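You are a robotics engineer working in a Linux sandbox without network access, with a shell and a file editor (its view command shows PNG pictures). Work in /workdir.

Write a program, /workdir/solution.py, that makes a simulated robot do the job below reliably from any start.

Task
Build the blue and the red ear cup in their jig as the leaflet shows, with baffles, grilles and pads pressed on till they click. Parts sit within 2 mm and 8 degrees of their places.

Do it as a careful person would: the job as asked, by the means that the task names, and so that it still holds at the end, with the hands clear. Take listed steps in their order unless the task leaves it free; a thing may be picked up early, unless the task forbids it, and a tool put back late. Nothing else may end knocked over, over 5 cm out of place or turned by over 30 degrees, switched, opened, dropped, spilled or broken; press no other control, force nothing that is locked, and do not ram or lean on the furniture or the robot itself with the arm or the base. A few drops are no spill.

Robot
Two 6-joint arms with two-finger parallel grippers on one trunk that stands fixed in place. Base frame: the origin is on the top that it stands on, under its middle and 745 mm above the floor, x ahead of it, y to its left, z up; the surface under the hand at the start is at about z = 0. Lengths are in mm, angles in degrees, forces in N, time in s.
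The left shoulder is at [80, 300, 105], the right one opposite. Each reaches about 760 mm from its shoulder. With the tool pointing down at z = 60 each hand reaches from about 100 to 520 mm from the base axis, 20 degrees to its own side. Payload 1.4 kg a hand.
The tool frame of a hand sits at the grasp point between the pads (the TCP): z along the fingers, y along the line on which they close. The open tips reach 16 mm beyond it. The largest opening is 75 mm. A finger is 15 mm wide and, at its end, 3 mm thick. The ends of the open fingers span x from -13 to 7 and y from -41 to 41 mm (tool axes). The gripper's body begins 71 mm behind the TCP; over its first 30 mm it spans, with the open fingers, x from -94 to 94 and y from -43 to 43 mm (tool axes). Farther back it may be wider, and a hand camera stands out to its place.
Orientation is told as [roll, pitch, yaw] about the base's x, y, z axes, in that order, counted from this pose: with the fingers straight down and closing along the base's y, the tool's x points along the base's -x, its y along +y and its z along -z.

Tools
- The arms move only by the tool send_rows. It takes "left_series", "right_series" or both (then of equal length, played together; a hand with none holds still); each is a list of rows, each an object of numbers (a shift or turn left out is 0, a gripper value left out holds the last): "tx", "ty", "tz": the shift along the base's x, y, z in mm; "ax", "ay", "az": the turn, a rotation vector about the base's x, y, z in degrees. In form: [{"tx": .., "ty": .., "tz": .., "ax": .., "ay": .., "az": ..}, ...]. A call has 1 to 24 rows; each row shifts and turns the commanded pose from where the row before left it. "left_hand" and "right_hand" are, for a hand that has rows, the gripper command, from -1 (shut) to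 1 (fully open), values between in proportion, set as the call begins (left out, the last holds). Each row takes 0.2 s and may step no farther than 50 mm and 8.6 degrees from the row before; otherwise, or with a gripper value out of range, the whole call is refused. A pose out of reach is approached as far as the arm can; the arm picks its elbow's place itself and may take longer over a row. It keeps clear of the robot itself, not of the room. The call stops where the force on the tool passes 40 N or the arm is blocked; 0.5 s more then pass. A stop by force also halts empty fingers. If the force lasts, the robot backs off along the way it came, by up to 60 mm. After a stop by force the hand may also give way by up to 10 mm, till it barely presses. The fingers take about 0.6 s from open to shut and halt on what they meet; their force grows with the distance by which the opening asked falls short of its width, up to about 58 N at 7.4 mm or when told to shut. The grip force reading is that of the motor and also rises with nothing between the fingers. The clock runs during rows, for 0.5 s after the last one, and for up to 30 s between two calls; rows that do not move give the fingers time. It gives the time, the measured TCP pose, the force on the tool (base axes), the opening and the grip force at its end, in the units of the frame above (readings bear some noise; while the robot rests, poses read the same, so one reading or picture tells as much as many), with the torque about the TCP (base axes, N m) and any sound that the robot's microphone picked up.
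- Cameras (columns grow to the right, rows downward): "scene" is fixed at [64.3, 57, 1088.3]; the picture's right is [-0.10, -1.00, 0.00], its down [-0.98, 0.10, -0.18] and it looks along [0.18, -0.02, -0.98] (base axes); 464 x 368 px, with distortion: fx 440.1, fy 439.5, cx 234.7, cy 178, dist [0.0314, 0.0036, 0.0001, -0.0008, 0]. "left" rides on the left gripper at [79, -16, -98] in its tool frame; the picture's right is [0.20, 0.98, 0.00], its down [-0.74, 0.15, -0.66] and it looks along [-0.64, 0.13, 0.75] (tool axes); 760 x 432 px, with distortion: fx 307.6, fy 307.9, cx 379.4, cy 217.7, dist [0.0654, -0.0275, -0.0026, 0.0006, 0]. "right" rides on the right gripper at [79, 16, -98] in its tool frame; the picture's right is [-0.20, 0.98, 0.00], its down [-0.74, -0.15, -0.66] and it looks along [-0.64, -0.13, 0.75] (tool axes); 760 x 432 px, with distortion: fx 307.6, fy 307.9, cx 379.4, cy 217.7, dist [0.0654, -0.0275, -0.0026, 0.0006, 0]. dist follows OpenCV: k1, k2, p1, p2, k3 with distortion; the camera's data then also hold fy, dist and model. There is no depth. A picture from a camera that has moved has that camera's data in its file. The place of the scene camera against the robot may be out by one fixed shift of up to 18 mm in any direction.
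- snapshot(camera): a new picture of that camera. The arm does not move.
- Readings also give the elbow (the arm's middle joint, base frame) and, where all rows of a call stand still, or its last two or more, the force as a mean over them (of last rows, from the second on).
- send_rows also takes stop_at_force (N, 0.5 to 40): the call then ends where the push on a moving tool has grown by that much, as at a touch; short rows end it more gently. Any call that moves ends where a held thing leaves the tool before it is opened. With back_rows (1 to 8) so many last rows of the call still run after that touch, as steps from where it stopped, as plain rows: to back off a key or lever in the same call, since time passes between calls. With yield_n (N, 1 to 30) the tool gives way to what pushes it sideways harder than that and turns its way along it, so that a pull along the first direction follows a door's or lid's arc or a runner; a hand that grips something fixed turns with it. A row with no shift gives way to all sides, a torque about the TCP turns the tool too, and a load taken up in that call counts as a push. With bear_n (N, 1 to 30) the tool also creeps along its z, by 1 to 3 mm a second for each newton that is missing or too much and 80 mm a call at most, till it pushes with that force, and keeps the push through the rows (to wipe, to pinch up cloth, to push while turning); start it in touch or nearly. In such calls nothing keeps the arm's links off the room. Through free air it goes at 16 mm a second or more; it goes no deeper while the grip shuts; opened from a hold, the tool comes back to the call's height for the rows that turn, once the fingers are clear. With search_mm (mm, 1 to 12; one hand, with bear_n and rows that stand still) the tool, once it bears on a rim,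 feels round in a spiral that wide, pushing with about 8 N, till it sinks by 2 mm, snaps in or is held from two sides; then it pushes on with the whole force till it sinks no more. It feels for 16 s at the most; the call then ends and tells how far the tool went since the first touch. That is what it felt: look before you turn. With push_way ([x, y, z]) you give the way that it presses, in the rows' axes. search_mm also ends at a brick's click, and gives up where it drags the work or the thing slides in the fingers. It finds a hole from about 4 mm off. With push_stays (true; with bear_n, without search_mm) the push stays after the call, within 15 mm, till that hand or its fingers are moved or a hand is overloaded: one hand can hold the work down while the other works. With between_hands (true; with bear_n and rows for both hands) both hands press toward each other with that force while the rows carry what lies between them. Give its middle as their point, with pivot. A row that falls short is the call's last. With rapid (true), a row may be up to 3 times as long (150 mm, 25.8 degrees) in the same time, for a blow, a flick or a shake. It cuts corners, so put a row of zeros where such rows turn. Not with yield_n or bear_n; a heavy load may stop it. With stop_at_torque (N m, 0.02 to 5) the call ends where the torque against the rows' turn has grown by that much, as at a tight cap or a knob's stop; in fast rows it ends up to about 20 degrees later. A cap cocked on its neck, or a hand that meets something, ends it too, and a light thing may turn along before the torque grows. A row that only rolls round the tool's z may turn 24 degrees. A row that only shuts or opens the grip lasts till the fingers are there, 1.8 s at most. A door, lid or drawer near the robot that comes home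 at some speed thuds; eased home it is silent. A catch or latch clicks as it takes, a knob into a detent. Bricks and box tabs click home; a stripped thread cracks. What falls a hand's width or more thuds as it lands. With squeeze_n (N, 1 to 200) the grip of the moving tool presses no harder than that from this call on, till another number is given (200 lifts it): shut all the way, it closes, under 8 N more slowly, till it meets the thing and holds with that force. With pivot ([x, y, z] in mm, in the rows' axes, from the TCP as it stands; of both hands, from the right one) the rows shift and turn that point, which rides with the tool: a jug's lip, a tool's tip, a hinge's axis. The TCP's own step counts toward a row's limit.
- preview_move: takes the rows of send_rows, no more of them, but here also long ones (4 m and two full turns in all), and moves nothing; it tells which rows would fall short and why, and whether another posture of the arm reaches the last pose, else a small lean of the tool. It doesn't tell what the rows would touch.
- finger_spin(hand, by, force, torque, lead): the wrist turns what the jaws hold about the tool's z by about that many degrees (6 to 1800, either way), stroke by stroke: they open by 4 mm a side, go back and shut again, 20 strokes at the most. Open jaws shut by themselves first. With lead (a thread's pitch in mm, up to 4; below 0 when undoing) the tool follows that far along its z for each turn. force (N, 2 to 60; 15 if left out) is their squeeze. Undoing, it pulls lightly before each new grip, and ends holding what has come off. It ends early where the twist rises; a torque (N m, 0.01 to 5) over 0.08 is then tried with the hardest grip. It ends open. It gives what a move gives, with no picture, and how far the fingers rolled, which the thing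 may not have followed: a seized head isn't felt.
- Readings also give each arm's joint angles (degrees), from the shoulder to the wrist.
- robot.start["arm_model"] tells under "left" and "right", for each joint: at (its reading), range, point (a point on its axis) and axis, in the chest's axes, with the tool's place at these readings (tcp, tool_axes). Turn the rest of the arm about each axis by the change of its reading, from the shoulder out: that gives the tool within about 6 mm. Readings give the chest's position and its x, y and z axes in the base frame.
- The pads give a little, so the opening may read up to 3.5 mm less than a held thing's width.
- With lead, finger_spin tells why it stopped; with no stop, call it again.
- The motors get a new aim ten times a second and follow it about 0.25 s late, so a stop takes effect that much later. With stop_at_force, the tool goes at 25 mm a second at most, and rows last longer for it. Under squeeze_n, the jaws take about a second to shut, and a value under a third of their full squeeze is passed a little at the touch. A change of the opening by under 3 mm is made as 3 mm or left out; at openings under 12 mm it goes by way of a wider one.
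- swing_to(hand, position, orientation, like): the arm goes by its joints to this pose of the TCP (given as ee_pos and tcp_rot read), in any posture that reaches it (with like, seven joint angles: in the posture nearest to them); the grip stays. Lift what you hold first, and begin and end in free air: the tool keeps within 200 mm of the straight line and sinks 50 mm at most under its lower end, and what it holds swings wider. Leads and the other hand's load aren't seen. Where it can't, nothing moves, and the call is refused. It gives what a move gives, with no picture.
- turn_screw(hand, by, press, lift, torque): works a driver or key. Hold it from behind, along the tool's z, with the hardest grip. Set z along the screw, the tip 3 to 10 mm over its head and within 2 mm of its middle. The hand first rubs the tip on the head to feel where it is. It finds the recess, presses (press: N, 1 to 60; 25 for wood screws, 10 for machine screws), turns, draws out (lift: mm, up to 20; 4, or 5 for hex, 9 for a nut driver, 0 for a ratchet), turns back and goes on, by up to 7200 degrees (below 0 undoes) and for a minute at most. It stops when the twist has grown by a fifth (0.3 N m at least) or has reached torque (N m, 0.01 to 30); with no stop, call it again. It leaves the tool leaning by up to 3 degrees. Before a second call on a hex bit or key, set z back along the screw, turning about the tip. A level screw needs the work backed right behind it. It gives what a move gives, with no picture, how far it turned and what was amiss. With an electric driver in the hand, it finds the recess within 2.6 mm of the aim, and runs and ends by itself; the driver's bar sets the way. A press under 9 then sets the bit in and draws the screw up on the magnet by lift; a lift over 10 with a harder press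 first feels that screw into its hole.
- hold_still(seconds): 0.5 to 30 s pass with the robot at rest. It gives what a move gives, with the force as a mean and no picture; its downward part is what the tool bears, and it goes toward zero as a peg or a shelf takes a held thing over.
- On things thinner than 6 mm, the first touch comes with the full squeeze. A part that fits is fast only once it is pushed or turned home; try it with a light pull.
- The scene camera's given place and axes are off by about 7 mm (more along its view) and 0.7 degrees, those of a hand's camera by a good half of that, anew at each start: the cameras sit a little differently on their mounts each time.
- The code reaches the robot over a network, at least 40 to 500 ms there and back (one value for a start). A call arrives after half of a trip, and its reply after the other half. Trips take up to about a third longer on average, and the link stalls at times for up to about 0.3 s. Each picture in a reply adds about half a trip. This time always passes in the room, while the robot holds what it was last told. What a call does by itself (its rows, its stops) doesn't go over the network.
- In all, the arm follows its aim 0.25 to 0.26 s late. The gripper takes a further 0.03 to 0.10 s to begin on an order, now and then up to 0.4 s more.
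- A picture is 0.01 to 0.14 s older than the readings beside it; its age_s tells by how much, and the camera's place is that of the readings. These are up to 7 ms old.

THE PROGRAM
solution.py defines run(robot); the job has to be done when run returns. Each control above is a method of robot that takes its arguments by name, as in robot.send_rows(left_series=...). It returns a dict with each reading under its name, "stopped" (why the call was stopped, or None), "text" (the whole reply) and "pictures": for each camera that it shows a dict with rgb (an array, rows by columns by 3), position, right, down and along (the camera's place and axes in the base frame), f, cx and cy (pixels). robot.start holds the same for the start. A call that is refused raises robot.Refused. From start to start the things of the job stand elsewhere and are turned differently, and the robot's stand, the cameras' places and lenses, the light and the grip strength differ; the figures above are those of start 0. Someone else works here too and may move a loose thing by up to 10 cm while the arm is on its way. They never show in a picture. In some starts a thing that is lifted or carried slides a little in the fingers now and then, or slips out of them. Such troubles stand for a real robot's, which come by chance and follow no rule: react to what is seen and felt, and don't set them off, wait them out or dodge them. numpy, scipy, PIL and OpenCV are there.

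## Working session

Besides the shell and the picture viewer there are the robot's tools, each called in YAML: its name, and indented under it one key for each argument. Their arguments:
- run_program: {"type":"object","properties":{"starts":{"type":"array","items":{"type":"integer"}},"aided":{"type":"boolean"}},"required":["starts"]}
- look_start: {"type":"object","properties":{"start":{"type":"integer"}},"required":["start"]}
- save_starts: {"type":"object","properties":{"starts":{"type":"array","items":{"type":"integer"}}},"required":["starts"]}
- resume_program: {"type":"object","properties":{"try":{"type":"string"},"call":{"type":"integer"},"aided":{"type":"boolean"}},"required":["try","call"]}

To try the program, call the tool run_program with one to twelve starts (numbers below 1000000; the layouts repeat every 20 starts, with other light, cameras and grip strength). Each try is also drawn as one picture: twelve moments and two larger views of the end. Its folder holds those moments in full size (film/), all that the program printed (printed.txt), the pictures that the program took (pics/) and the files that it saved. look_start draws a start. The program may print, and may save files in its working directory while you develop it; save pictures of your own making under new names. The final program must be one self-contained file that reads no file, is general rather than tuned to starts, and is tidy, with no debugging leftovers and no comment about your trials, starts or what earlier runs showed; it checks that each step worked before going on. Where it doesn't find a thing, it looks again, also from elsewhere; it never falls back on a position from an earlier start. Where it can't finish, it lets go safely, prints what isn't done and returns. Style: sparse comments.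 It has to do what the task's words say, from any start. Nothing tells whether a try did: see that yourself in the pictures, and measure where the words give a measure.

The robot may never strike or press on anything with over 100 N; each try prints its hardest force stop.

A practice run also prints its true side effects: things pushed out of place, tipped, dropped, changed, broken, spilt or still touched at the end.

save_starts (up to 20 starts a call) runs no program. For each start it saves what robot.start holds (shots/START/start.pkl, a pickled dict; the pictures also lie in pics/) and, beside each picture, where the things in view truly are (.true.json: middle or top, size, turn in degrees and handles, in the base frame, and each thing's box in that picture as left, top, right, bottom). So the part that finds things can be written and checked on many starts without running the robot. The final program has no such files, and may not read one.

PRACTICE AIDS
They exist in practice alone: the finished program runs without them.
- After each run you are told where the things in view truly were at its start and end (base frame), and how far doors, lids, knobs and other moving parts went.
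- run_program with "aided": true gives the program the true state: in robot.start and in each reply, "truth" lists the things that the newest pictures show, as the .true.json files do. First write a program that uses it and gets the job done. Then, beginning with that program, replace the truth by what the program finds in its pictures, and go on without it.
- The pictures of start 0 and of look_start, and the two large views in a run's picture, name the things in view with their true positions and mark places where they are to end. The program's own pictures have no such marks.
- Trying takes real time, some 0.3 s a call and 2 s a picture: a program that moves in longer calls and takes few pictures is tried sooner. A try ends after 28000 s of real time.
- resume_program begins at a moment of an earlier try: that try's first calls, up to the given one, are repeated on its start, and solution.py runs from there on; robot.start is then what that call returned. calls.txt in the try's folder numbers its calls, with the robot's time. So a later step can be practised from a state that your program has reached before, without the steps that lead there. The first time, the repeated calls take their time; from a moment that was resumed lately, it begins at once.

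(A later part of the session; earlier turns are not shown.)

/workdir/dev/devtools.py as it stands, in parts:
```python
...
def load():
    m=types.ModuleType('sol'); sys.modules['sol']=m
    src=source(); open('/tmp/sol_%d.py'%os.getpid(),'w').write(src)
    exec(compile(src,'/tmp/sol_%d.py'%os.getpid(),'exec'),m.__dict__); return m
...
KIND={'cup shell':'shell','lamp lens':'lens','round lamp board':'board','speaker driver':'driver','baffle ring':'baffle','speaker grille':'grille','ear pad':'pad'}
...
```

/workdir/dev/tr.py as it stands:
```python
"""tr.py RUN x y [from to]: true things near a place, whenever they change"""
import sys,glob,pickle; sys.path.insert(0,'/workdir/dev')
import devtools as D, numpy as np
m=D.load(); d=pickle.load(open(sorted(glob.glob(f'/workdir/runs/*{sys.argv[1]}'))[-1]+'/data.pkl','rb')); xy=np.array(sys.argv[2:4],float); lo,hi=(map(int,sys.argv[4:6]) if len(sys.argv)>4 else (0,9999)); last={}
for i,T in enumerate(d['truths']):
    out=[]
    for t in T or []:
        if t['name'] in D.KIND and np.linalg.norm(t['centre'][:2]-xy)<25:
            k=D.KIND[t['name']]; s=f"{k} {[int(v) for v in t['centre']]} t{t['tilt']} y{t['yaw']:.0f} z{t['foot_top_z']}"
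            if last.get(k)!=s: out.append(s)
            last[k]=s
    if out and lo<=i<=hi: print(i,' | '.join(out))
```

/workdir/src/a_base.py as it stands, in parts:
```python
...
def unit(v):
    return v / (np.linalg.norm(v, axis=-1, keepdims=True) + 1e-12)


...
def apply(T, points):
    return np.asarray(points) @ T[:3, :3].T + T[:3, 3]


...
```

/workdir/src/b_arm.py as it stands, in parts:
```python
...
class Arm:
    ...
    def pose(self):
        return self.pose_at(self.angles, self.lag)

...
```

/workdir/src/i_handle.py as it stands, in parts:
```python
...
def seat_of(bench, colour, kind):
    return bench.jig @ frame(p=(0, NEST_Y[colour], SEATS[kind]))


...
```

```bash
cd /workdir; cat > dev/aimerr.py <<'E'
"""aimerr.py RUN..: error of (held part - shell) as seen, along the view's heading, sideways and up, for each visit to a cup"""
import sys,glob,pickle,os; sys.path.insert(0,'/workdir/dev')
import devtools as D, numpy as np
np.set_printoptions(precision=1,suppress=True,linewidth=200)
m=D.load()
for r in sys.argv[1:]:
    d=pickle.load(open(sorted(glob.glob(f'/workdir/runs/*{r}'))[-1]+'/data.pkl','rb')); P=d['pics']; by={}; groups=[]; shell={}
    for i,k,c,T,a in d['sights']: by.setdefault(i,{}).setdefault(k,(c,T,a))
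    for i in sorted(by):
        for t in d['truths'][i] or []:
            if t['name'] in('cup shell','baffle ring') and t['centre'][2] in(20,33) and t['tilt']<2: shell[int(t['centre'][1]>d['bench'].jig[1,3])]=np.array(t['centre'][:2])
        ks=[k for k in by[i] if k!='shell']
        if 'shell' not in by[i] or len(ks)!=1 or P[i].gap>60: continue
        k=ks[0]; p=P[i]; e=m.apply(p.pose@by[i][k][1],[0,0,m.SHAPES[k].height/2]); s=(p.pose@by[i]['shell'][1])[:3,3]
        if np.linalg.norm(e-m.apply(p.tool,[0,0,16]))>14: continue
        T=[t for t in d['truths'][i] if D.KIND.get(t['name'])==k]; side=int(s[1]>d['bench'].jig[1,3])
        if not T or side not in shell: continue
        t=min(T,key=lambda t:np.linalg.norm(t['centre']-e)); seat=m.seat_of(d['bench'],'blue' if side else 'red','shell')[:3,3]
        err=np.r_[(e-seat)[:2]-(t['centre'][:2]-shell[side]),e[2]-t['centre'][2]]; h=m.unit((e-p.pose[:3,3])*[1,1,0])
        if not groups or groups[-1][0]!=(k,side) or i-groups[-1][2]>1: groups.append([(k,side),[],i])
        groups[-1][1].append([err@h,err@np.cross(m.Z,h),err[2],by[i][k][2]]); groups[-1][2]=i
    for g,E,i in groups:
        E=np.array(E)[:6]; print(r[-7:],g,i,len(E),E.mean(0),E.std(0))
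E
python3 dev/aimerr.py 020_start21 020_start22 | head -40
```

```text
start21 ('lens', 1) 67 4 [-0.2 -0.5  0.9  0.6] [0.2 0.2 0.3 0.1]
start21 ('lens', 0) 77 6 [0.3 0.  0.1 0.6] [0.6 0.4 0.3 0. ]
start21 ('board', 1) 110 6 [-0.2 -0.1 -0.1  0.5] [0.2 0.3 0.1 0.1]
start21 ('board', 1) 119 4 [ 0.7 -0.2  0.1  0.4] [0.6 0.2 0.4 0. ]
start21 ('board', 0) 127 4 [0.5 0.6 0.7 0.7] [0.4 0.  0.3 0.1]
start21 ('baffle', 1) 142 6 [ 0.2 -0.  -0.5  0.8] [0.5 0.5 0.3 0.1]
start21 ('baffle', 0) 151 4 [ 0.5  0.6 -0.8  0.9] [0.4 0.1 0.3 0. ]
start21 ('driver', 1) 160 4 [ 0.8  0.3 -0.5  0.6] [0.3 0.3 0.3 0.1]
start21 ('driver', 0) 170 6 [ 1.5 -0.1 -0.7  0.6] [0.4 0.3 0.2 0.1]
start21 ('grille', 1) 189 6 [ 0.6  0.1 -0.9  0.7] [0.6 0.3 0.8 0.1]
start21 ('grille', 0) 208 6 [ 1.6  0.3 -0.9  0.8] [1.5 0.4 0.4 0.2]
start21 ('pad', 1) 219 6 [ 0.1 -0.2  0.5  0.7] [0.5 0.3 0.3 0. ]
start21 ('pad', 0) 230 6 [0.  0.2 0.1 0.8] [0.5 0.5 0.3 0. ]
start22 ('lens', 1) 72 4 [ 0.3  0.1 -0.1  0.4] [0.3 0.3 0.1 0. ]
start22 ('lens', 0) 107 6 [ 2.2 -0.4 -1.5  0.6] [0.5 0.4 0.6 0. ]
start22 ('lens', 0) 116 4 [ 2.  -0.  -1.4  0.7] [0.4 0.1 0.1 0.2]
start22 ('board', 1) 124 4 [ 0.2 -0.1  2.3  0.5] [0.4 0.3 0.4 0.1]
start22 ('board', 0) 132 4 [ 1.   0.1 -0.2  0.6] [0.5 0.4 0.2 0. ]
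start22 ('baffle', 1) 142 6 [-0.   0.2 -0.4  0.9] [0.5 0.1 0.4 0. ]
start22 ('baffle', 0) 151 4 [-0.  -0.2 -0.8  0.9] [0.5 0.2 0.2 0. ]
start22 ('driver', 1) 186 6 [ 0.2 -0.1 -0.1  0.5] [0.4 0.3 0.1 0.1]
start22 ('driver', 1) 222 6 [ 0.8  0.1 -0.3  0.6] [0.4 0.4 0.2 0.1]
start22 ('driver', 1) 258 6 [ 0.7  0.5 -0.3  0.6] [0.2 0.3 0.3 0.1]
start22 ('driver', 1) 294 6 [ 0.7 -0.1  0.2  0.6] [0.3 0.2 0.3 0.1]
start22 ('driver', 1) 304 5 [ 0.4 -0.1 -0.8  0.6] [0.4 0.2 0.3 0.1]
start22 ('driver', 0) 342 6 [-2.1  0.   1.   0.4] [0.5 0.3 0.6 0.1]
start22 ('driver', 0) 413 6 [-0.9 -0.4  0.7  0.4] [0.7 0.4 0.5 0.1]
```

```bash
cd /workdir; python3 dev/tr.py 020_start22 297 -87 120 420 | grep -oE '^[0-9]+|board [^|]*|shell [^|]*' | paste -sd' ' | sed 's/ \([0-9][0-9][0-9]\) /\n\1 /g' | grep board | head -22; python3 dev/tr.py 020_start22 297 17 115 200 | grep -oE '^[0-9]+|board [^|]*|shell [^|]*' | paste -sd' ' | sed 's/ \([0-9][0-9][0-9]\) /\n\1 /g' | grep board | head -16
```

```text
129 board [296, -86, 58] t4 y-92 z[50.0, 67.0]
130 board [297, -87, 30] t4 y-91 z[22.0, 39.0]
131 board [297, -86, 30] t4 y-93 z[22.0, 38.0]
132 shell [297, -87, 20] t0 y-99 z[8.0, 32.0]  board [296, -87, 22] t3 y-92 z[13.0, 30.0]
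133 board [296, -87, 21] t0 y-91 z[14.0, 28.0]
150 151 shell [296, -87, 20] t0 y-99 z[8.0, 32.0]  board [296, -87, 21] t0 y-92 z[14.0, 28.0] 
152 shell [297, -87, 20] t0 y-99 z[8.0, 32.0]  board [296, -88, 21] t0 y-92 z[14.0, 28.0] 
313 shell [296, -87, 20] t0 y-98 z[8.0, 32.0]  board [296, -88, 21] t0 y-91 z[14.0, 28.0] 
314 shell [296, -87, 20] t0 y-97 z[8.0, 32.0]  board [295, -88, 21] t0 y-90 z[14.0, 28.0] 
315 shell [296, -87, 20] t1 y-97 z[8.0, 33.0]  board [295, -87, 22] t1 y-90 z[14.0, 29.0] 
316 shell [296, -87, 20] t1 y-96 z[8.0, 33.0]  board [295, -87, 22] t1 y-89 z[14.0, 29.0] 
317 shell [297, -88, 20] t0 y-95 z[8.0, 32.0]  board [296, -88, 21] t0 y-88 z[14.0, 28.0] 
318 shell [296, -88, 20] t0 y-95 z[8.0, 32.0]  board [295, -88, 21] t0 y-88 z[14.0, 28.0]
319 shell [296, -87, 21] t2 y-92 z[8.0, 34.0]  board [295, -88, 22] t2 y-85 z[14.0, 30.0] 
320 shell [296, -87, 20] t1 y-92 z[8.0, 33.0]  board [295, -88, 22] t1 y-85 z[14.0, 29.0] 
321 board [295, -88, 22] t1 y-86 z[14.0, 29.0] 
322 shell [296, -88, 20] t1 y-91 z[8.0, 33.0]  board [295, -88, 22] t1 y-84 z[14.0, 29.0] 
323 shell [295, -88, 23] t7 y-90 z[6.0, 39.0]  board [294, -88, 24] t7 y-83 z[14.0, 33.0] 
324 shell [298, -87, 20] t0 y-90 z[8.0, 32.0]  board [299, -86, 21] t0 y-84 z[14.0, 28.0] 
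325 shell [297, -87, 20] t0 y-91 z[8.0, 32.0]  board [298, -86, 21] t0 y-84 z[14.0, 28.0] 
327 shell [294, -88, 28] t24 y-84 z[2.0, 54.0]  board [293, -88, 28] t24 y-78 z[14.0, 43.0] 
328 shell [297, -86, 20] t0 y-84 z[8.0, 32.0]  board [296, -86, 21] t0 y-78 z[14.0, 28.0] 
121 board [295, 16, 59] t3 y-90 z[51.0, 67.0]
122 board [298, 18, 30] t3 y-90 z[22.0, 38.0]
123 board [297, 17, 27] t2 y-88 z[19.0, 35.0]
124 board [296, 17, 22] t2 y-88 z[14.0, 29.0]
125 board [296, 17, 21] t0 y-88 z[14.0, 28.0]
139 140 board [297, 17, 21] t0 y-88 z[14.0, 28.0] 
141 board [296, 17, 21] t0 y-89 z[14.0, 28.0] 
142 shell [296, 18, 20] t0 y-49 z[8.0, 32.0]  board [296, 18, 21] t0 y-89 z[14.0, 28.0] 
143 board [296, 19, 21] t0 y-89 z[14.0, 28.0] 
163 164 shell [297, 18, 20] t0 y-49 z[8.0, 32.0]  board [297, 19, 21] t0 y-89 z[14.0, 28.0] 
166 board [297, 19, 21] t0 y-89 z[14.0, 29.0] 
167 board [297, 19, 21] t0 y-89 z[14.0, 28.0] 
170 171 board [297, 19, 21] t0 y-88 z[14.0, 29.0] 
172 board [297, 19, 21] t0 y-88 z[14.0, 28.0] 
173 board [297, 19, 21] t0 y-89 z[14.0, 28.0] 
176 shell [296, 18, 20] t0 y-47 z[8.0, 32.0]  board [296, 18, 21] t0 y-88 z[14.0, 29.0] 
```

```bash
cd /workdir; ls; wc -l src/*.py dev/*.py; cat dev/stub.py dev/devtools.py
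```

```text
dev
pics
runs
shots
solution.py
src
start0
    97 src/a_base.py
   309 src/b_arm.py
   154 src/c_pic.py
   131 src/d_jig.py
   228 src/e_parts.py
   218 src/f_find.py
   185 src/g_survey.py
   199 src/h_grasp.py
   274 src/i_handle.py
   176 src/j_main.py
    23 dev/aimerr.py
    19 dev/cam.py
    79 dev/devtools.py
    38 dev/errfit.py
    67 dev/fingfit.py
    81 dev/jigba.py
    17 dev/jigerr.py
    74 dev/kin.py
    26 dev/lash.py
    23 dev/lash2.py
    16 dev/leads.py
    18 dev/leads2.py
    16 dev/lg.py
    22 dev/marks.py
    53 dev/shapefit.py
    18 dev/stiff.py
     7 dev/stub.py
     6 dev/t1.py
     7 dev/t2.py
     8 dev/t3.py
    37 dev/t4.py
    14 dev/t5.py
    19 dev/t6.py
    23 dev/t7.py
    23 dev/t8.py
    12 dev/tr.py
    13 dev/z.py
  2730 total
import sys; sys.path.insert(0,'/workdir/dev')
import devtools, traceback
def run(robot):
    m=devtools.load(); rec=devtools.Rec(m,robot)
    try: m.run(robot)
    except Exception: rec('EXC',traceback.format_exc()); print('EXC')
    rec.save(rec.bench)
import numpy as np, pickle, time, glob, os, sys, types
def source(dev=True):
    s=''.join(open(f).read() for f in sorted(glob.glob('/workdir/src/[a-z]_*.py')))
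    if not dev: s=''.join(l for l in s.splitlines(True) if not l.rstrip().endswith('# DEV'))
    return s
def load():
    m=types.ModuleType('sol'); sys.modules['sol']=m
    src=source(); open('/tmp/sol_%d.py'%os.getpid(),'w').write(src)
    exec(compile(src,'/tmp/sol_%d.py'%os.getpid(),'exec'),m.__dict__); return m
class Rec:
    def __init__(s,m,robot):
        s.m=m; s.robot=robot; s.f=open('log.txt','w',buffering=1); s.t0=time.time(); s.pics=[]; s.sends=[]; s.sights=[]; m.trace=s; s.n=0; s.truth=None
        np.set_printoptions(precision=2,suppress=True,linewidth=220)
        s.truths=[]; snap=robot.snapshot
        def snapshot(**k):
            r=snap(**k); s.truths.append(r.get('truth')); return r
        robot.snapshot=snapshot
    def __call__(s,kind,*a):
        if kind=='bench': s.bench=a[0]; return
        if kind=='picture':
            p,d=a; p.index=len(s.pics); s.pics.append(p); s.f.write(f'  pic {p.index} {p.arm.side}\n'); return
        if kind=='sight':
            part,p,step=a; s.sights.append((p.index,part.kind,part.colour,s.m.inverse(p.pose)@part.pose,part.agreement))
            T=[t for t in s.truths[p.index] or [] if KIND.get(t['name'])==part.kind]
            t=T and min(T,key=lambda t:np.linalg.norm(t['centre']-part.middle))
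            s.f.write(f"  sight {part.kind} pic {p.index} agr {part.agreement:.2f} at {part.middle.round(1)} tilt {part.tilt:.1f} moved {step[:3].round(1)}"+(f" TRUE {t['centre']} t{t['tilt']} y{t['yaw']}" if t else '')+"\n"); return
        if kind=='send':
            arm,aims,before,r,o=a; s.n+=1
            ex=[l for l in r['text'].split('\n') if not l.startswith(('left_','right_','chest','time_s')) and 'joints allow' not in l]
            s.truth=r.get('truth',s.truth)
            s.sends.append((arm.side,aims[-1],before,arm.angles,arm.force,arm.moment,r['time_s']))
            T=arm.pose
            s.f.write(f"    {r['time_s']:.0f}s {arm.side[0]} n{len(aims)} tip {(T[:3,3]+16*T[:3,2]).round(1)} F {arm.force} gap {arm.gap} {o if o else ''} {ex if ex else ''}\n"); return
        s.f.write(f'[{time.time()-s.t0:.0f}] '+kind+' '+' '.join(str(x) for x in a)+'\n')
    def save(s,bench,**more):
        for a in bench.arms: a.robot=None
        r=bench.robot; bench.robot=None
        for p in s.pics:
            for k in('free','cache'): p.__dict__.pop(k,None)
        pickle.dump(dict(bench=bench,pics=s.pics,sends=s.sends,sights=s.sights,truths=s.truths,start={k:v for k,v in s.robot.start.items()},**more),open('data.pkl','wb'))
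def unpickle(run):
    d=pickle.load(open(f'/workdir/runs/{run}/data.pkl','rb'))
    m=sys.modules['sol']; b=d['bench']
    for p in d['pics']:
        if not hasattr(p,'lag'): p.lag=p.slack*m.LAG
    if len(b.arms[0].errors)==26:
        for arm in b.arms: arm.gains=np.ones(3,np.float32); e=arm.errors; arm.errors=np.r_[e[:12],np.zeros(10),e[20:25]]
        b.jig=m.calibrate(b.arms,d['pics'],b.jig)
        for arm in b.arms: m.balance_colours(arm,[p for p in d['pics'] if p.arm is arm and p.jig_view is not None],b.jig)
    for p in d['pics']: p.free=p.free_of_hand()
    return d
KIND={'cup shell':'shell','lamp lens':'lens','round lamp board':'board','speaker driver':'driver','baffle ring':'baffle','speaker grille':'grille','ear pad':'pad'}
def truth_parts(m,truth):
    out=[]; seen={}
    for t in truth:
        k=KIND.get(t['name'])
        if k is None: continue
        n=seen[k]=seen.get(k,-1)+1
        p=m.Part(k,('blue','red')[n%2] if k in('shell','baffle') else None,m.frame(m.turn([0,0,t['yaw']]),np.array(t['centre'])-[0,0,m.SHAPES[k].height/2]))
        if t['tilt']==0: p.pose[2,3]=t['foot_top_z'][0]
        p.t=t; out.append(p)
    return out
def layout_truth(n):
    import json
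    return (lambda d:d if isinstance(d,list) else d['things'])(json.load(open(f'/workdir/shots/{n%20}/pics/000_scene.true.json')))
def overlay(m,pic,part,size=300,half=None,gamma=.7,others=()):
    import cv2
    c=pic.project(part.middle); h=half or (part.shape.radius+7)*pic.scale_at(part.middle)*1.15; k=size/2/h
    im=cv2.warpAffine(pic.raw,np.array([[k,0,size/2-k*c[0]],[0,k,size/2-k*c[1]]]),(size,size),flags=cv2.INTER_CUBIC)
    im=((im/255.)**gamma*255).astype(np.uint8)
    f=part.match(pic,part.pose,1.5,others)
    for q,e,w in zip(pic.project(m.apply(part.pose,f[:,:3])),f[:,6],f[:,7]):
        cv2.circle(im,tuple(np.int32((k*(q-c)+size/2)*4)),5,(255,255,0) if w>.3 and abs(e)<.9 else (255,0,255),-1,cv2.LINE_AA,2)
    return im
def sheet(ims,cols,path='/tmp/v.png'):
    import cv2
    ims=list(ims)
    while len(ims)%cols: ims.append(ims[0]*0)
    cv2.imwrite(path,np.vstack([np.hstack(ims[i:i+cols]) for i in range(0,len(ims),cols)])[...,::-1])
```

```bash
cd /workdir; cat src/a_base.py src/b_arm.py src/c_pic.py
```

```text
"""Builds the blue and the red ear cup in their jig, in the order of the leaflet."""
import cv2
import numpy as np
from scipy.ndimage import distance_transform_edt, gaussian_filter1d
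from scipy.spatial.transform import Rotation

X, Y, Z = np.eye(3)


class Trouble(Exception):
    """A step went wrong, but can be tried again."""


def trace(*what):  # DEV
    pass  # DEV


def unit(v):
    return v / (np.linalg.norm(v, axis=-1, keepdims=True) + 1e-12)


def turn(degrees):
    return cv2.Rodrigues(np.radians(np.asarray(degrees, float)))[0]


def turn_of(R):
    return Rotation.from_matrix(R).as_rotvec(degrees=True)


def frame(R=None, p=(0, 0, 0)):
    T = np.eye(4)
    T[:3, 3] = p
    if R is not None:
        T[:3, :3] = R
    return T


def inverse(T):
    return frame(T[:3, :3].T, -T[:3, :3].T @ T[:3, 3])


def apply(T, points):
    return np.asarray(points) @ T[:3, :3].T + T[:3, 3]


def shifted(T, v):
    return frame(T[:3, :3], T[:3, 3] + v)


def nudged(T, step):
    """T shifted by step[:3] and turned about its own origin by step[3:]."""
    return frame(turn(step[3:]) @ T[:3, :3], T[:3, 3] + step[:3])


def step_between(A, B):
    return np.r_[B[:3, 3] - A[:3, 3], turn_of(B[:3, :3] @ A[:3, :3].T)]


def angle_between(a, b):
    return np.degrees(np.arccos(np.clip(unit(a) @ unit(b), -1, 1)))


def turn_onto(a, b):
    axis = np.cross(a, b)
    return turn(unit(axis if np.linalg.norm(axis) > 1e-9 else X) * angle_between(a, b))


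def nearest_rotation(M):
    u, _, v = np.linalg.svd(np.array(M, float))
    return u @ v


def hand_axes(heading, lean=0.0):
    """Fingers down, the camera facing the heading, the tips leaning that way."""
    return turn(Z * heading) @ turn(-Y * lean) @ np.diag([-1.0, 1.0, -1.0])


def ramp(value, low, high):
    return np.clip((value - low) / (high - low), 0, 1)


def ring(radius, z=0.0, count=48):
    a = np.arange(count) * 2 * np.pi / count
    return np.c_[radius * np.cos(a), radius * np.sin(a), np.full(count, float(z))]


def spread(corners, counts, inset=0.08):
    """Points and directions along a chain of straight edges."""
    corners = np.array(corners, float)
    points, ways = [], []
    for a, b, count in zip(corners, corners[1:], counts):
        t = inset + (1 - 2 * inset) * (np.arange(count) + 0.5) / count
        points.append(a + t[:, None] * (b - a))
        ways.append(np.tile(unit(b - a), (count, 1)))
    return np.vstack(points), np.vstack(ways)


# ---------------------------------------------------------------- arms

JOINTS = [0, 1, 3, 4, 5, 6]
# Degrees by which a motor's aim has to lead its joint, for either way.
FRICTION = np.array([[-0.42, -1.25, -0.95, -0.6, -0.62, -0.6], [0.38, 0.8, 0.8, 0.65, 0.58, 0.6]])
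SCATTER = np.array([0.12, 0.2, 0.2, 0.12, 0.12, 0.15])
TAP_YIELD = np.array([0.26, 0.56, 0.47, 0.33, 0.34, 0.33])
# A link lags behind its motor by the backlash, and by a share of the motor's lead.
BACKLASH = np.array([0.075, 0.01, 0.025, 0.025, 0.02, 0.01])
FLEX = np.array([0.35, 0.066, 0.03, 0.063, 0.09, 0.13])
LAG = BACKLASH + FLEX * np.ptp(FRICTION, axis=0) / 2
STIFFNESS = np.array([1.05, 1.05, 1.05, 0.13, 0.13, 0.13])  # N m for each degree of lead
FULL_GAP = 75.0
TIP = 16.0
# Spread of an arm's unknown errors: joint zeros, lag, sag, tool and foot (shift, turn).
ERROR_SPREAD = np.r_[0.6, 0.7, 0.7, 4, 2, 2.5, [0.3] * 6, [0.25] * 4,
                     0.7, 0.7, 1.2, [0.3] * 3, [25.0] * 3, 0.25, 0.9]
SAG = np.array([0.3, 0.35, 0.95, 0.8])  # degrees that the shoulder, elbow and wrist joints give under their load


def row_of(step):
    return dict(zip(("tx", "ty", "tz", "ax", "ay", "az"), map(float, step)))


class Arm:
    """One arm: its readings, its true pose as calibrated, and moves that allow for its friction."""

    def __init__(self, robot, side):
        self.robot, self.side = robot, side
        self.sign = 1 if side == "left" else -1
        start = robot.start
        model = start["arm_model"][side]
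        chest = np.array(start["chest position"]) * Z
        self.zero = np.array(model["at"])[JOINTS]
        self.limits = np.array(model["range"])[JOINTS].T
        self.pivots = np.array(model["point"])[JOINTS] + chest
        self.axes = unit(np.array(model["axis"])[JOINTS])
        self.rest = frame(nearest_rotation(np.array(model["tool_axes"]).T), model["tcp"] + chest)
        self.foot = self.pivots[0] * [1, 1, 0]
        self.given_mount = inverse(self.rest) @ camera_frame(start["pictures"][side])
        self.mount = self.given_mount.copy()
        self.errors = np.zeros(len(ERROR_SPREAD))
        self.gains = np.ones(3, np.float32)
        self.local = np.eye(4)
        self.lead = FRICTION.copy()
        self.slack = np.zeros(6)
        self.angles = self.zero.copy()
        self.read(start)
        self.aim = self.angles.copy()
        self.held = self.grasp = self.in_hand = self.width = self.parked = None
        self.snaps = 0

    def chain(self, angles):
        """The tool's pose, its change per degree of each joint, and the joints' places."""
        R, t = np.eye(3), np.zeros(3)
        axes, pivots = np.empty((6, 3)), np.empty((6, 3))
        for i in range(6):
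            axes[i], pivots[i] = R @ self.axes[i], R @ self.pivots[i] + t
            R = R @ turn(self.axes[i] * (angles[i] - self.zero[i]))
            t = pivots[i] - R @ self.pivots[i]
        T = frame(R, t) @ self.rest
        return T, np.vstack([np.radians(np.cross(axes, T[:3, 3] - pivots)).T, axes.T]), pivots

    def modelled(self, angles, lag, errors):
        T, J, pivots = self.chain(angles)
        reach = [np.linalg.norm((p - self.foot)[:2]) for p in (pivots[1], pivots[2], pivots[4])]
        links = angles + errors[:6] - lag * (1 + errors[6:12])
        wrist = np.sum(J[3:].T * np.cross(Z, apply(T, [-40, 0, -120]) - pivots), 1)[3:5] / 100
        links[1:5] += (SAG + errors[12:16]) * np.r_[(reach[1] + 2 * reach[2]) / 800 - 1, (reach[2] - reach[1]) / 300 - 1, wrist]
        T = self.chain(links)[0] @ nudged(np.eye(4), errors[16:22])
        return nudged(frame(p=self.foot), np.r_[errors[22:], 0]) @ shifted(T, -self.foot)

    def pose_at(self, angles, lag=0.0):
        return self.local @ self.modelled(angles, lag, self.errors)

    @property
    def lag(self):
        lead = self.aim - self.ease()
        return BACKLASH * self.slack + FLEX * np.r_[np.clip(lead[0], -0.5, 0.5), lead[1:]]

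    @property
    def pose(self):
        return self.pose_at(self.angles, self.lag)

    def solve(self, target, angles=None):
        """Joint angles for a true pose, and their distance from the joints' ends (below 0: out of reach)."""
        angles = (self.angles if angles is None else angles).copy()
        weight = np.r_[1, 1, 1, 3, 3, 3]
        for _ in range(25):
            miss = step_between(self.pose_at(angles), target) * weight
            if np.abs(miss).max() < 0.03:
                return angles, min((angles - self.limits[0]).min(), (self.limits[1] - angles).min())
            J = self.chain(angles)[1] * weight[:, None]
            change = np.linalg.solve(J.T @ J + 0.01 * np.eye(6), J.T @ miss)
            angles += change * min(1, 30 / np.abs(change).max())
        return angles, -99.0

    def follow(self, angles):
        self.slack = np.clip(self.slack + (angles - self.angles) / BACKLASH, -1, 1)
        self.angles = angles

    def refine(self, angles, seen, weight):
        """Joint angles that agree with both the given ones and a pose of the tool."""
        T, J, _ = self.chain(angles)
        J = J * weight[:, None]
        return angles + np.linalg.solve(J.T @ J + np.eye(6), J.T @ (step_between(T, seen) * weight))

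    def read(self, reply, path=()):
        side = self.side
        R = Rotation.from_euler("xyz", reply[side + "_tcp_rot"], degrees=True).as_matrix() @ hand_axes(0)
        angles = self.refine(np.array(reply[side + "_joint angles"])[JOINTS],
                             frame(R, reply[side + "_ee_pos"]), np.r_[1, 1, 1, 0.7, 0.7, 0.7])
        for via in path:
            self.follow(np.where(np.abs(via - angles) > 0.7, via, self.angles))
        self.follow(angles)
        self.gap = reply[side + "_finger_gap"]
        self.force = np.array(reply[side + "_contact_force"])
        self.moment = np.array(reply[side + "_moment"])

    def rows_to(self, aims):
        rows, T = [], self.chain(self.aim)[0]
        for aim in aims:
            following = self.chain(aim)[0]
            step = step_between(T, following)
            count = int(max(np.linalg.norm(step[:3]) / 49, np.linalg.norm(step[3:]) / 8.5)) + 1
            rows += [row_of(step / count)] * count
            T = following
        return rows

    def within_limits(self, angles, margin=0.3):
        return np.clip(angles, self.limits[0] + margin, self.limits[1] - margin)

    def send(self, aims, path=(), gap=None, **options):
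        """Commands these motor aims, one row each; tells why they were not reached, if so."""
        if gap is not None:
            options[self.side + "_hand"] = float(np.clip(2 * gap / FULL_GAP - 1, -1, 1))
        before = self.angles  # DEV
        aims = self.within_limits(np.array(aims))
        rows, upset = self.rows_to(aims), None
        while rows and not upset:
            reply = self.robot.send_rows(**{self.side + "_series": rows[:24]}, **options)
            rows, upset = rows[24:], reply["stopped"] or ("out of reach" if "out of reach" in reply["text"] else None)
            self.snaps += any(line.startswith("heard") and ("snap" in line or "click" in line) for line in reply["text"].splitlines())
        self.read(reply, () if upset else path)
        self.aim = self.angles.copy() if upset else aims[-1]
        trace("send", self, aims, before, reply, options)  # DEV
        if upset and not reply["stopped"]:
            self.regain(reply)
        return upset

    def regain(self, reply):
        """Makes the commanded pose known again after the arm fell short of it."""
        side, here = self.side, self.chain(self.angles)[0]
        outward = unit((here[:3, 3] - self.foot) * [1, 1, 0])
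        for shift in (0 * Z, 4 * Z, 8 * Z + 4 * outward, 8 * Z - 4 * outward, 30 * Z):
            try:
                swung = self.robot.swing_to(hand=side, position=list(map(float, reply[side + "_ee_pos"] + shift)),
                                            orientation=reply[side + "_tcp_rot"], like=reply[side + "_joint angles"])
            except self.robot.Refused:
                continue
            for _ in range(3):
                self.aim = self.refine(self.aim, shifted(here, shift), np.full(6, 10.0))
            self.read(swung)
            trace("regained", side, shift, (self.aim - self.angles).round(2))  # DEV
            return

    def aims_for(self, path, care=0.0):
        """Motor aims that lead each joint by its friction, so that it comes to rest on the path."""
        aims, last = [], self.angles
        way = np.zeros(6)
        for angles in path:
            way = np.where(np.abs(angles - last) > 0.02, np.sign(angles - last), way)
            lead = np.where(way > 0, self.lead[1], np.where(way < 0, self.lead[0], self.lead.mean(0)))
            aims.append(self.within_limits(angles + lead + way * (LAG - care * SCATTER)))
            last = angles
        return aims, way

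    def learn(self, before, way):
        lead = self.aim - self.angles
        for j in np.flatnonzero(way):
            k = int(way[j] > 0)
            if (self.angles[j] - before[j]) * way[j] > 0.15 or (lead[j] - self.lead[k, j]) * way[j] > 0:
                self.lead[k, j] += 0.5 * (np.clip(lead[j], FRICTION[k, j] - 0.55, FRICTION[k, j] + 0.55) - self.lead[k, j])

    def run(self, path, gap=None, rest=0, care=0.0):
        """Follows a path of joint angles."""
        for i in range(0, len(path), 14):
            part = path[i:i + 14]
            aims, way = self.aims_for(part, care)
            aims += aims[-1:] * (rest if i + 14 >= len(path) else 0)
            before = self.angles if len(part) < 3 else part[-3]
            upset = self.send(aims, part, gap)
            if not upset:
                self.learn(before, way)
            elif upset != "out of reach" or np.abs(self.angles - part[-1]).max() > 4:
                raise Trouble("the %s arm was stopped (%s)" % (self.side, upset))

    def line(self, target, start=None, pace=30.0):
        """Joint angles along a straight line of the tool, or None where it leaves the arm's reach."""
        angles = self.angles if start is None else start
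        begin = self.pose_at(angles)
        step = step_between(begin, target)
        count = int(max(np.linalg.norm(step[:3]) / pace, np.linalg.norm(step[3:]) / 6)) + 1
        path = []
        for i in range(count):
            angles, margin = self.solve(nudged(begin, step * (i + 1) / count), angles)
            if margin < 0:
                return None
            path.append(angles)
        return path

    def sweep(self, start, end):
        """Joint angles along an even turn of all joints."""
        fine = [self.chain(start + (end - start) * t)[0] for t in np.linspace(0, 1, 7)]
        steps = np.array([step_between(a, b) for a, b in zip(fine, fine[1:])])
        count = int(6 * max(np.linalg.norm(steps[:, :3], axis=1).max() / 38,
                            np.linalg.norm(steps[:, 3:], axis=1).max() / 7.3)) + 1
        return [start + (end - start) * (i + 1) / count for i in range(count)]

    def allowed(self, aims):
        """Whether the robot would follow these aims without meeting itself."""
        poses = [self.chain(a)[0] for a in [self.aim] + aims[::-(len(aims) // 23 + 1)][::-1]]
        rows = [row_of(step_between(a, b)) for a, b in zip(poses, poses[1:])]
        return "every row is in reach" in self.robot.preview_move(**{self.side + "_series": rows})["text"]

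    def move(self, target, pace=30.0, **options):
        path = self.line(target, pace=pace)
        if path is None:
            raise Trouble("the %s arm does not reach that far" % self.side)
        self.run(path, **options)

    def ease(self):
        """The motor aims at which no joint is inclined to creep."""
        return self.angles + FRICTION.mean(0)

    def tap(self, change, boost=0.0):
        """Turns joints by small angles with a short pulse, which is surer than a step against friction."""
        way = np.sign(change)
        wanted = np.abs(change) + (1 - self.slack * way) * BACKLASH
        pulse = way * np.minimum(np.ptp(FRICTION, axis=0) / 2 + 0.15 + wanted / TAP_YIELD + boost, 4)
        self.send([self.ease() + pulse, self.ease() + 0.5 * change])

    def settle(self, target, point=TIP * Z, across=0.5, along=0.7, tilt=1.5, tries=9):
        """Edges on till a point of the tool is where the target puts it; the wrist does the finest part."""
        tolerance = np.r_[across, across, along, tilt, tilt, 2 * tilt]
        offset, boost = frame(p=point), np.zeros(6)
        for attempt in range(tries + 1):
            now = self.pose @ offset
            miss = step_between(now, target @ offset) / tolerance
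            worst = max(np.hypot(*miss[:2]), abs(miss[2]), np.hypot(*miss[3:5]), abs(miss[5]))
            if worst < 1 + 0.06 * attempt or attempt == tries:
                break
            J = self.chain(self.angles)[1]
            J[:3] += np.radians(np.cross(J[3:].T, now[:3, :3] @ point)).T
            J /= tolerance[:, None]
            options = []
            for bits in range(1, 64):
                used = [j for j in range(6) if bits >> j & 1]
                change = np.zeros(6)
                change[used] = np.linalg.lstsq(J[:, used], miss, rcond=None)[0]
                scatter = (0.04 + 0.2 * np.abs(change[used]))
                options.append((np.sum((J @ change - miss) ** 2) + np.sum((J[:, used] * scatter) ** 2), bits, change))
            change, before = 0.85 * min(options)[2], self.angles
            boost = np.where(boost * change > 0, boost, 0)
            self.tap(change, np.abs(boost))
            stuck = (self.angles - before) * np.sign(change) < 0.3 * np.abs(change)
            boost = np.where(stuck, boost + 0.3 * np.sign(change), 0)
        trace("settle", self.side, attempt, (miss * tolerance).round(2))  # DEV
        return worst

    def dip(self, depth, wiggle=0.0):
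        """Lowers the hand by the shoulder alone, or leans on what is in the way; the wrist may circle meanwhile."""
        aim = self.ease()
        first = self.angles[1] + FRICTION[1, 1] - 0.2
        aim[1] = self.angles[1] + FRICTION[1, 1] - depth / self.chain(self.angles)[1][2, 1]
        count = int(depth / 2) + 1
        aims = np.tile(aim, (count + (13 if wiggle else 1), 1))
        aims[:count, 1] = np.linspace(first, aim[1], count + 1)[1:]
        if wiggle:
            radii = 0.7 + wiggle * np.array([0.2, 0.4, 0.6, 0.8, 1, 1, 1, 1, 1, 0.7, 0.4, 0.1])[:, None] / [3.2, 2.4]
            aims[count:-1, 3:5] += radii * ring(1, 0, 6)[np.arange(12) % 6, :2]
        self.send(aims)

    def bear(self, force, point=TIP * Z, rows=4):
        """Pushes straight down at a point of the tool, with about this force beyond the joints' friction."""
        T, J, _ = self.chain(self.angles)
        torque = -force * np.degrees(J[2] + np.radians(np.cross(J[3:].T, T[:3, :3] @ point))[:, 2]) / 1000
        lead = torque / STIFFNESS
        aim = self.ease() + lead + np.clip(lead, -1, 1) * np.ptp(FRICTION, axis=0) / 2
        self.send([self.aim + (aim - self.aim) * min(i / rows, 1) for i in range(1, rows + 3)])

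    def drift(self, point):
        """How a point moves for each millimetre of a dip."""
        T, J, _ = self.chain(self.angles)
        way = J[:3, 1] + np.radians(np.cross(J[3:, 1], point - self.pose[:3, 3]))
        return way / -way[2]

    def fingers(self, gap, rest=3, **options):
        """Opens or shuts the hand, the joints at ease where they stand."""
        self.send([self.ease()] * rest, gap=gap, **options)

    def look(self):
        data = self.robot.snapshot(camera=self.side)["pictures"][self.side]
        self.follow(self.refine(self.angles, camera_frame(data) @ inverse(self.given_mount), np.r_[0.5, 0.5, 0.5, 1, 1, 1]))
        picture = Picture(data, self)
        trace("picture", picture, data)  # DEV
        return picture


# ---------------------------------------------------------------- pictures

# A finger's outline in the tool's frame, y counted outward from its pad.
FINGER = np.array([[6.1, 20.6, -43], [6, 7.6, -11.5], [6, 2.8, TIP], [6, 0.2, TIP], [-6.5, -0.2, TIP],
                   [-46.7, 1.8, -30]])
FINGER_ROOT = np.array([[6.1, 24, -58], [6.1, 2, -58], [-30, 24, -58], [-70, 3, -50], [-46.7, 12, -30], [-6.5, 2.8, TIP]])


def camera_frame(data):
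    return frame(nearest_rotation(np.array([data["right"], data["down"], data["along"]]).T), data["position"])


def finger_points(shape, gap, side):
    return (shape + Y * (gap if gap > 0.5 else -2.2) / 2) * [1, side, 1]


class Picture:
    """A hand camera's picture with the arm's state when it was taken."""

    def __init__(self, data, arm):
        self.arm, self.raw = arm, np.ascontiguousarray(data["rgb"])
        self.focus, self.centre = np.array([data["f"], data["fy"]]), np.array([data["cx"], data["cy"]])
        self.lens = np.array(data["dist"], float)
        self.angles, self.lag, self.gap = arm.angles.copy(), arm.lag, arm.gap
        self.jig_view = None
        self.update()

    def update(self):
        self.tool = self.arm.pose_at(self.angles, self.lag)
        self.pose = self.tool @ self.arm.mount
        self.free = self.free_of_hand()

    def pixels(self, seen):
        """Pixels of points given in the camera's frame."""
        depth = np.maximum(seen[..., 2], 1e-3)
        x, y = seen[..., 0] / depth, seen[..., 1] / depth
        r = np.minimum(x * x + y * y, 2.6)
        k1, k2, p1, p2, k3 = self.lens
        g = 1 + r * (k1 + r * (k2 + r * k3))
        bent = np.stack([x * g + 2 * p1 * x * y + p2 * (r + 2 * x * x),
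                         y * g + p1 * (r + 2 * y * y) + 2 * p2 * x * y], -1)
        return np.clip(bent * self.focus + self.centre, -9000, 9000)

    def project(self, points):
        return self.pixels((points - self.pose[:3, 3]) @ self.pose[:3, :3])

    def scale_at(self, point):
        """Pixels per millimetre."""
        return self.focus[0] / max((point - self.pose[:3, 3]) @ self.pose[:3, 2], 30)

    def on_level(self, pixels, z):
        K = np.array([[self.focus[0], 0, self.centre[0]], [0, self.focus[1], self.centre[1]], [0, 0, 1]])
        flat = cv2.undistortPoints(np.array(pixels, float).reshape(-1, 1, 2), K, self.lens)[:, 0]
        rays = np.c_[flat, np.ones(len(flat))] @ self.pose[:3, :3].T
        return self.pose[:3, 3] + rays * ((z - self.pose[2, 3]) / np.minimum(rays[:, 2], -1e-3))[:, None]

    def free_of_hand(self):
        mask = np.ones(self.raw.shape[:2], np.uint8)
        to_camera = inverse(self.arm.mount)
        for side in (1, -1):
            corners = finger_points(np.vstack([FINGER, FINGER_ROOT]), self.gap, side)
            for piece in (corners[[1, 2, 3, 4, 5, 11]], corners[[0, 1, 3, 5, 6, 7, 8, 9]]):
                outline = cv2.convexHull(np.int32(self.pixels(apply(to_camera, piece)) * 8))
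                cv2.fillConvexPoly(mask, outline, 0, cv2.LINE_8, 3)
        mask[-90:, 60:-60] = 0
        mask[:2] = mask[-2:] = mask[:, :2] = mask[:, -2:] = 0
        return cv2.erode(mask, np.ones((5, 5), np.uint8))

    def sample(self, image, pixels, how=cv2.INTER_LINEAR):
        flat = np.float32(pixels).reshape(-1, 2)
        padded = np.zeros((-(-max(len(flat), 1) // 256) * 256, 2), np.float32)
        padded[:len(flat)] = flat
        values = cv2.remap(image, padded.reshape(-1, 256, 2), None, how)
        return values.reshape((-1,) + image.shape[2:])[:len(flat)].reshape(pixels.shape[:-1] + image.shape[2:])

    def colours(self, pixels):
        return self.sample(self.raw, pixels) * self.arm.gains

    def roughness(self):
        grey = cv2.GaussianBlur(np.float32(self.raw).mean(-1), (0, 0), 0.8)
        return ramp(np.hypot(*np.gradient(grey)) / (grey + 20), 0.01, 0.05)

    def shows(self, pixels):
        return self.sample(self.free, pixels, cv2.INTER_NEAREST) > 0

    def across_edges(self, pixels, normals, reach):
        """Colours along short lines across edges, with their rates of change."""
        steps = np.arange(-reach - 2.5, reach + 2.51, 0.5)
        line = pixels[:, None] + steps[:, None] * normals[:, None]
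        along = normals[:, None, ::-1] * [0.8, -0.8]
        colour = sum(np.float32(self.sample(self.raw, line + k * along, cv2.INTER_CUBIC)) for k in (-1, 0, 1))
        colour *= self.arm.gains / 3
        return steps, colour, gaussian_filter1d(colour, 1.3, axis=1, order=1) * 2


def best_edges(steps, strength, trust=1.0):
    """Offset and strength of the best edge on each line."""
    reach = steps[-1] - 2.5
    inner = strength[:, 1:-1]
    peaks = np.zeros_like(strength)
    peaks[:, 1:-1] = inner * ((inner >= strength[:, :-2]) & (inner >= strength[:, 2:]))
    peaks = np.maximum(peaks, 0) * trust * (np.abs(steps) <= reach)
    k = np.clip(np.argmax(np.sqrt(peaks) * np.exp(-0.35 * (steps / reach) ** 2), 1), 1, len(steps) - 2)
    rows = np.arange(len(k))
    a, b, c = strength[rows, k - 1], strength[rows, k], strength[rows, k + 1]
    return steps[k] + np.clip(0.25 * (a - c) / np.minimum(a - 2 * b + c, -1e-6), -0.5, 0.5), peaks[rows, k]


def edge_normals(project, points, ways, inward):
    """Pixels of edge points, and the unit normals there that point to the inner side."""
    pixels = project(points)
    normals = unit(project(points + 0.1 * ways) - pixels)[:, ::-1] * [-1, 1]
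    side = np.sign(np.sum((project(points + 0.1 * inward) - pixels) * normals, 1))
    return pixels, normals * side[:, None]


def fit_pose(pose, misses, scale, prior, spread_of_prior):
    """Robust least squares on misses(pose), in pixels; gives the pose and its information matrix."""
    stiffness = np.diag(1 / np.asarray(spread_of_prior, float) ** 2) if np.ndim(spread_of_prior) == 1 else spread_of_prior
    for _ in range(3):
        miss = misses(pose)
        J = np.array([(misses(nudged(pose, 0.02 * e)) - miss) / 0.02 for e in np.eye(6)]).T
        weight = 1 / (1 + (miss / scale) ** 2) ** 2 / (2 * scale) ** 2
        information = J.T @ (J * weight[:, None])
        pose = nudged(pose, np.linalg.solve(information + stiffness,
                                            stiffness @ step_between(pose, prior) - J.T @ (weight * miss)))
    return pose, information


def find_camera_mount(arm, pictures):
    """Fits the camera's place on the hand to the outline of the open fingers."""
    mean = Picture.__new__(Picture)
    mean.__dict__.update(pictures[0].__dict__, raw=np.mean([np.float32(p.raw) for p in pictures], 0))
    points, ways, inward = [], [], []
    for side in (1, -1):
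        corners = finger_points(FINGER, np.median([p.gap for p in pictures]), side)
        p, w = spread(corners, (16, 12, 3, 5, 24), 0.15)
        points.append(p), ways.append(w), inward.append(corners[[1, 3, 5]].mean(0) - p)
    points, ways, inward = np.vstack(points), np.vstack(ways), np.vstack(inward)
    tool = given = inverse(arm.given_mount)
    for reach in (32, 20, 10, 5, 3, 2, 2):
        pixels, normals = edge_normals(lambda p: mean.pixels(apply(tool, p)), points, ways, inward)
        steps, colour, change = mean.across_edges(pixels, normals, reach)
        offset, strength = best_edges(steps, -change[..., 1] / (colour[..., 1] + 15))
        good = strength > 0.03
        found = pixels + offset[:, None] * normals
        tool, _ = fit_pose(tool, lambda T: np.sum((mean.pixels(apply(T, points)) - found) * normals, 1)[good],
                           reach / 3, given, [8, 8, 8, 0.25, 0.25, 0.25])
    trace("mount", arm.side, (inverse(tool) - arm.given_mount)[:3, 3].round(1), np.mean(good & (np.abs(offset) < 1)).round(2))  # DEV
    if np.mean(good & (np.abs(offset) < 1)) < 0.6:
        raise Trouble("the %s fingers were not made out" % arm.side)
    arm.mount = inverse(tool)
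```

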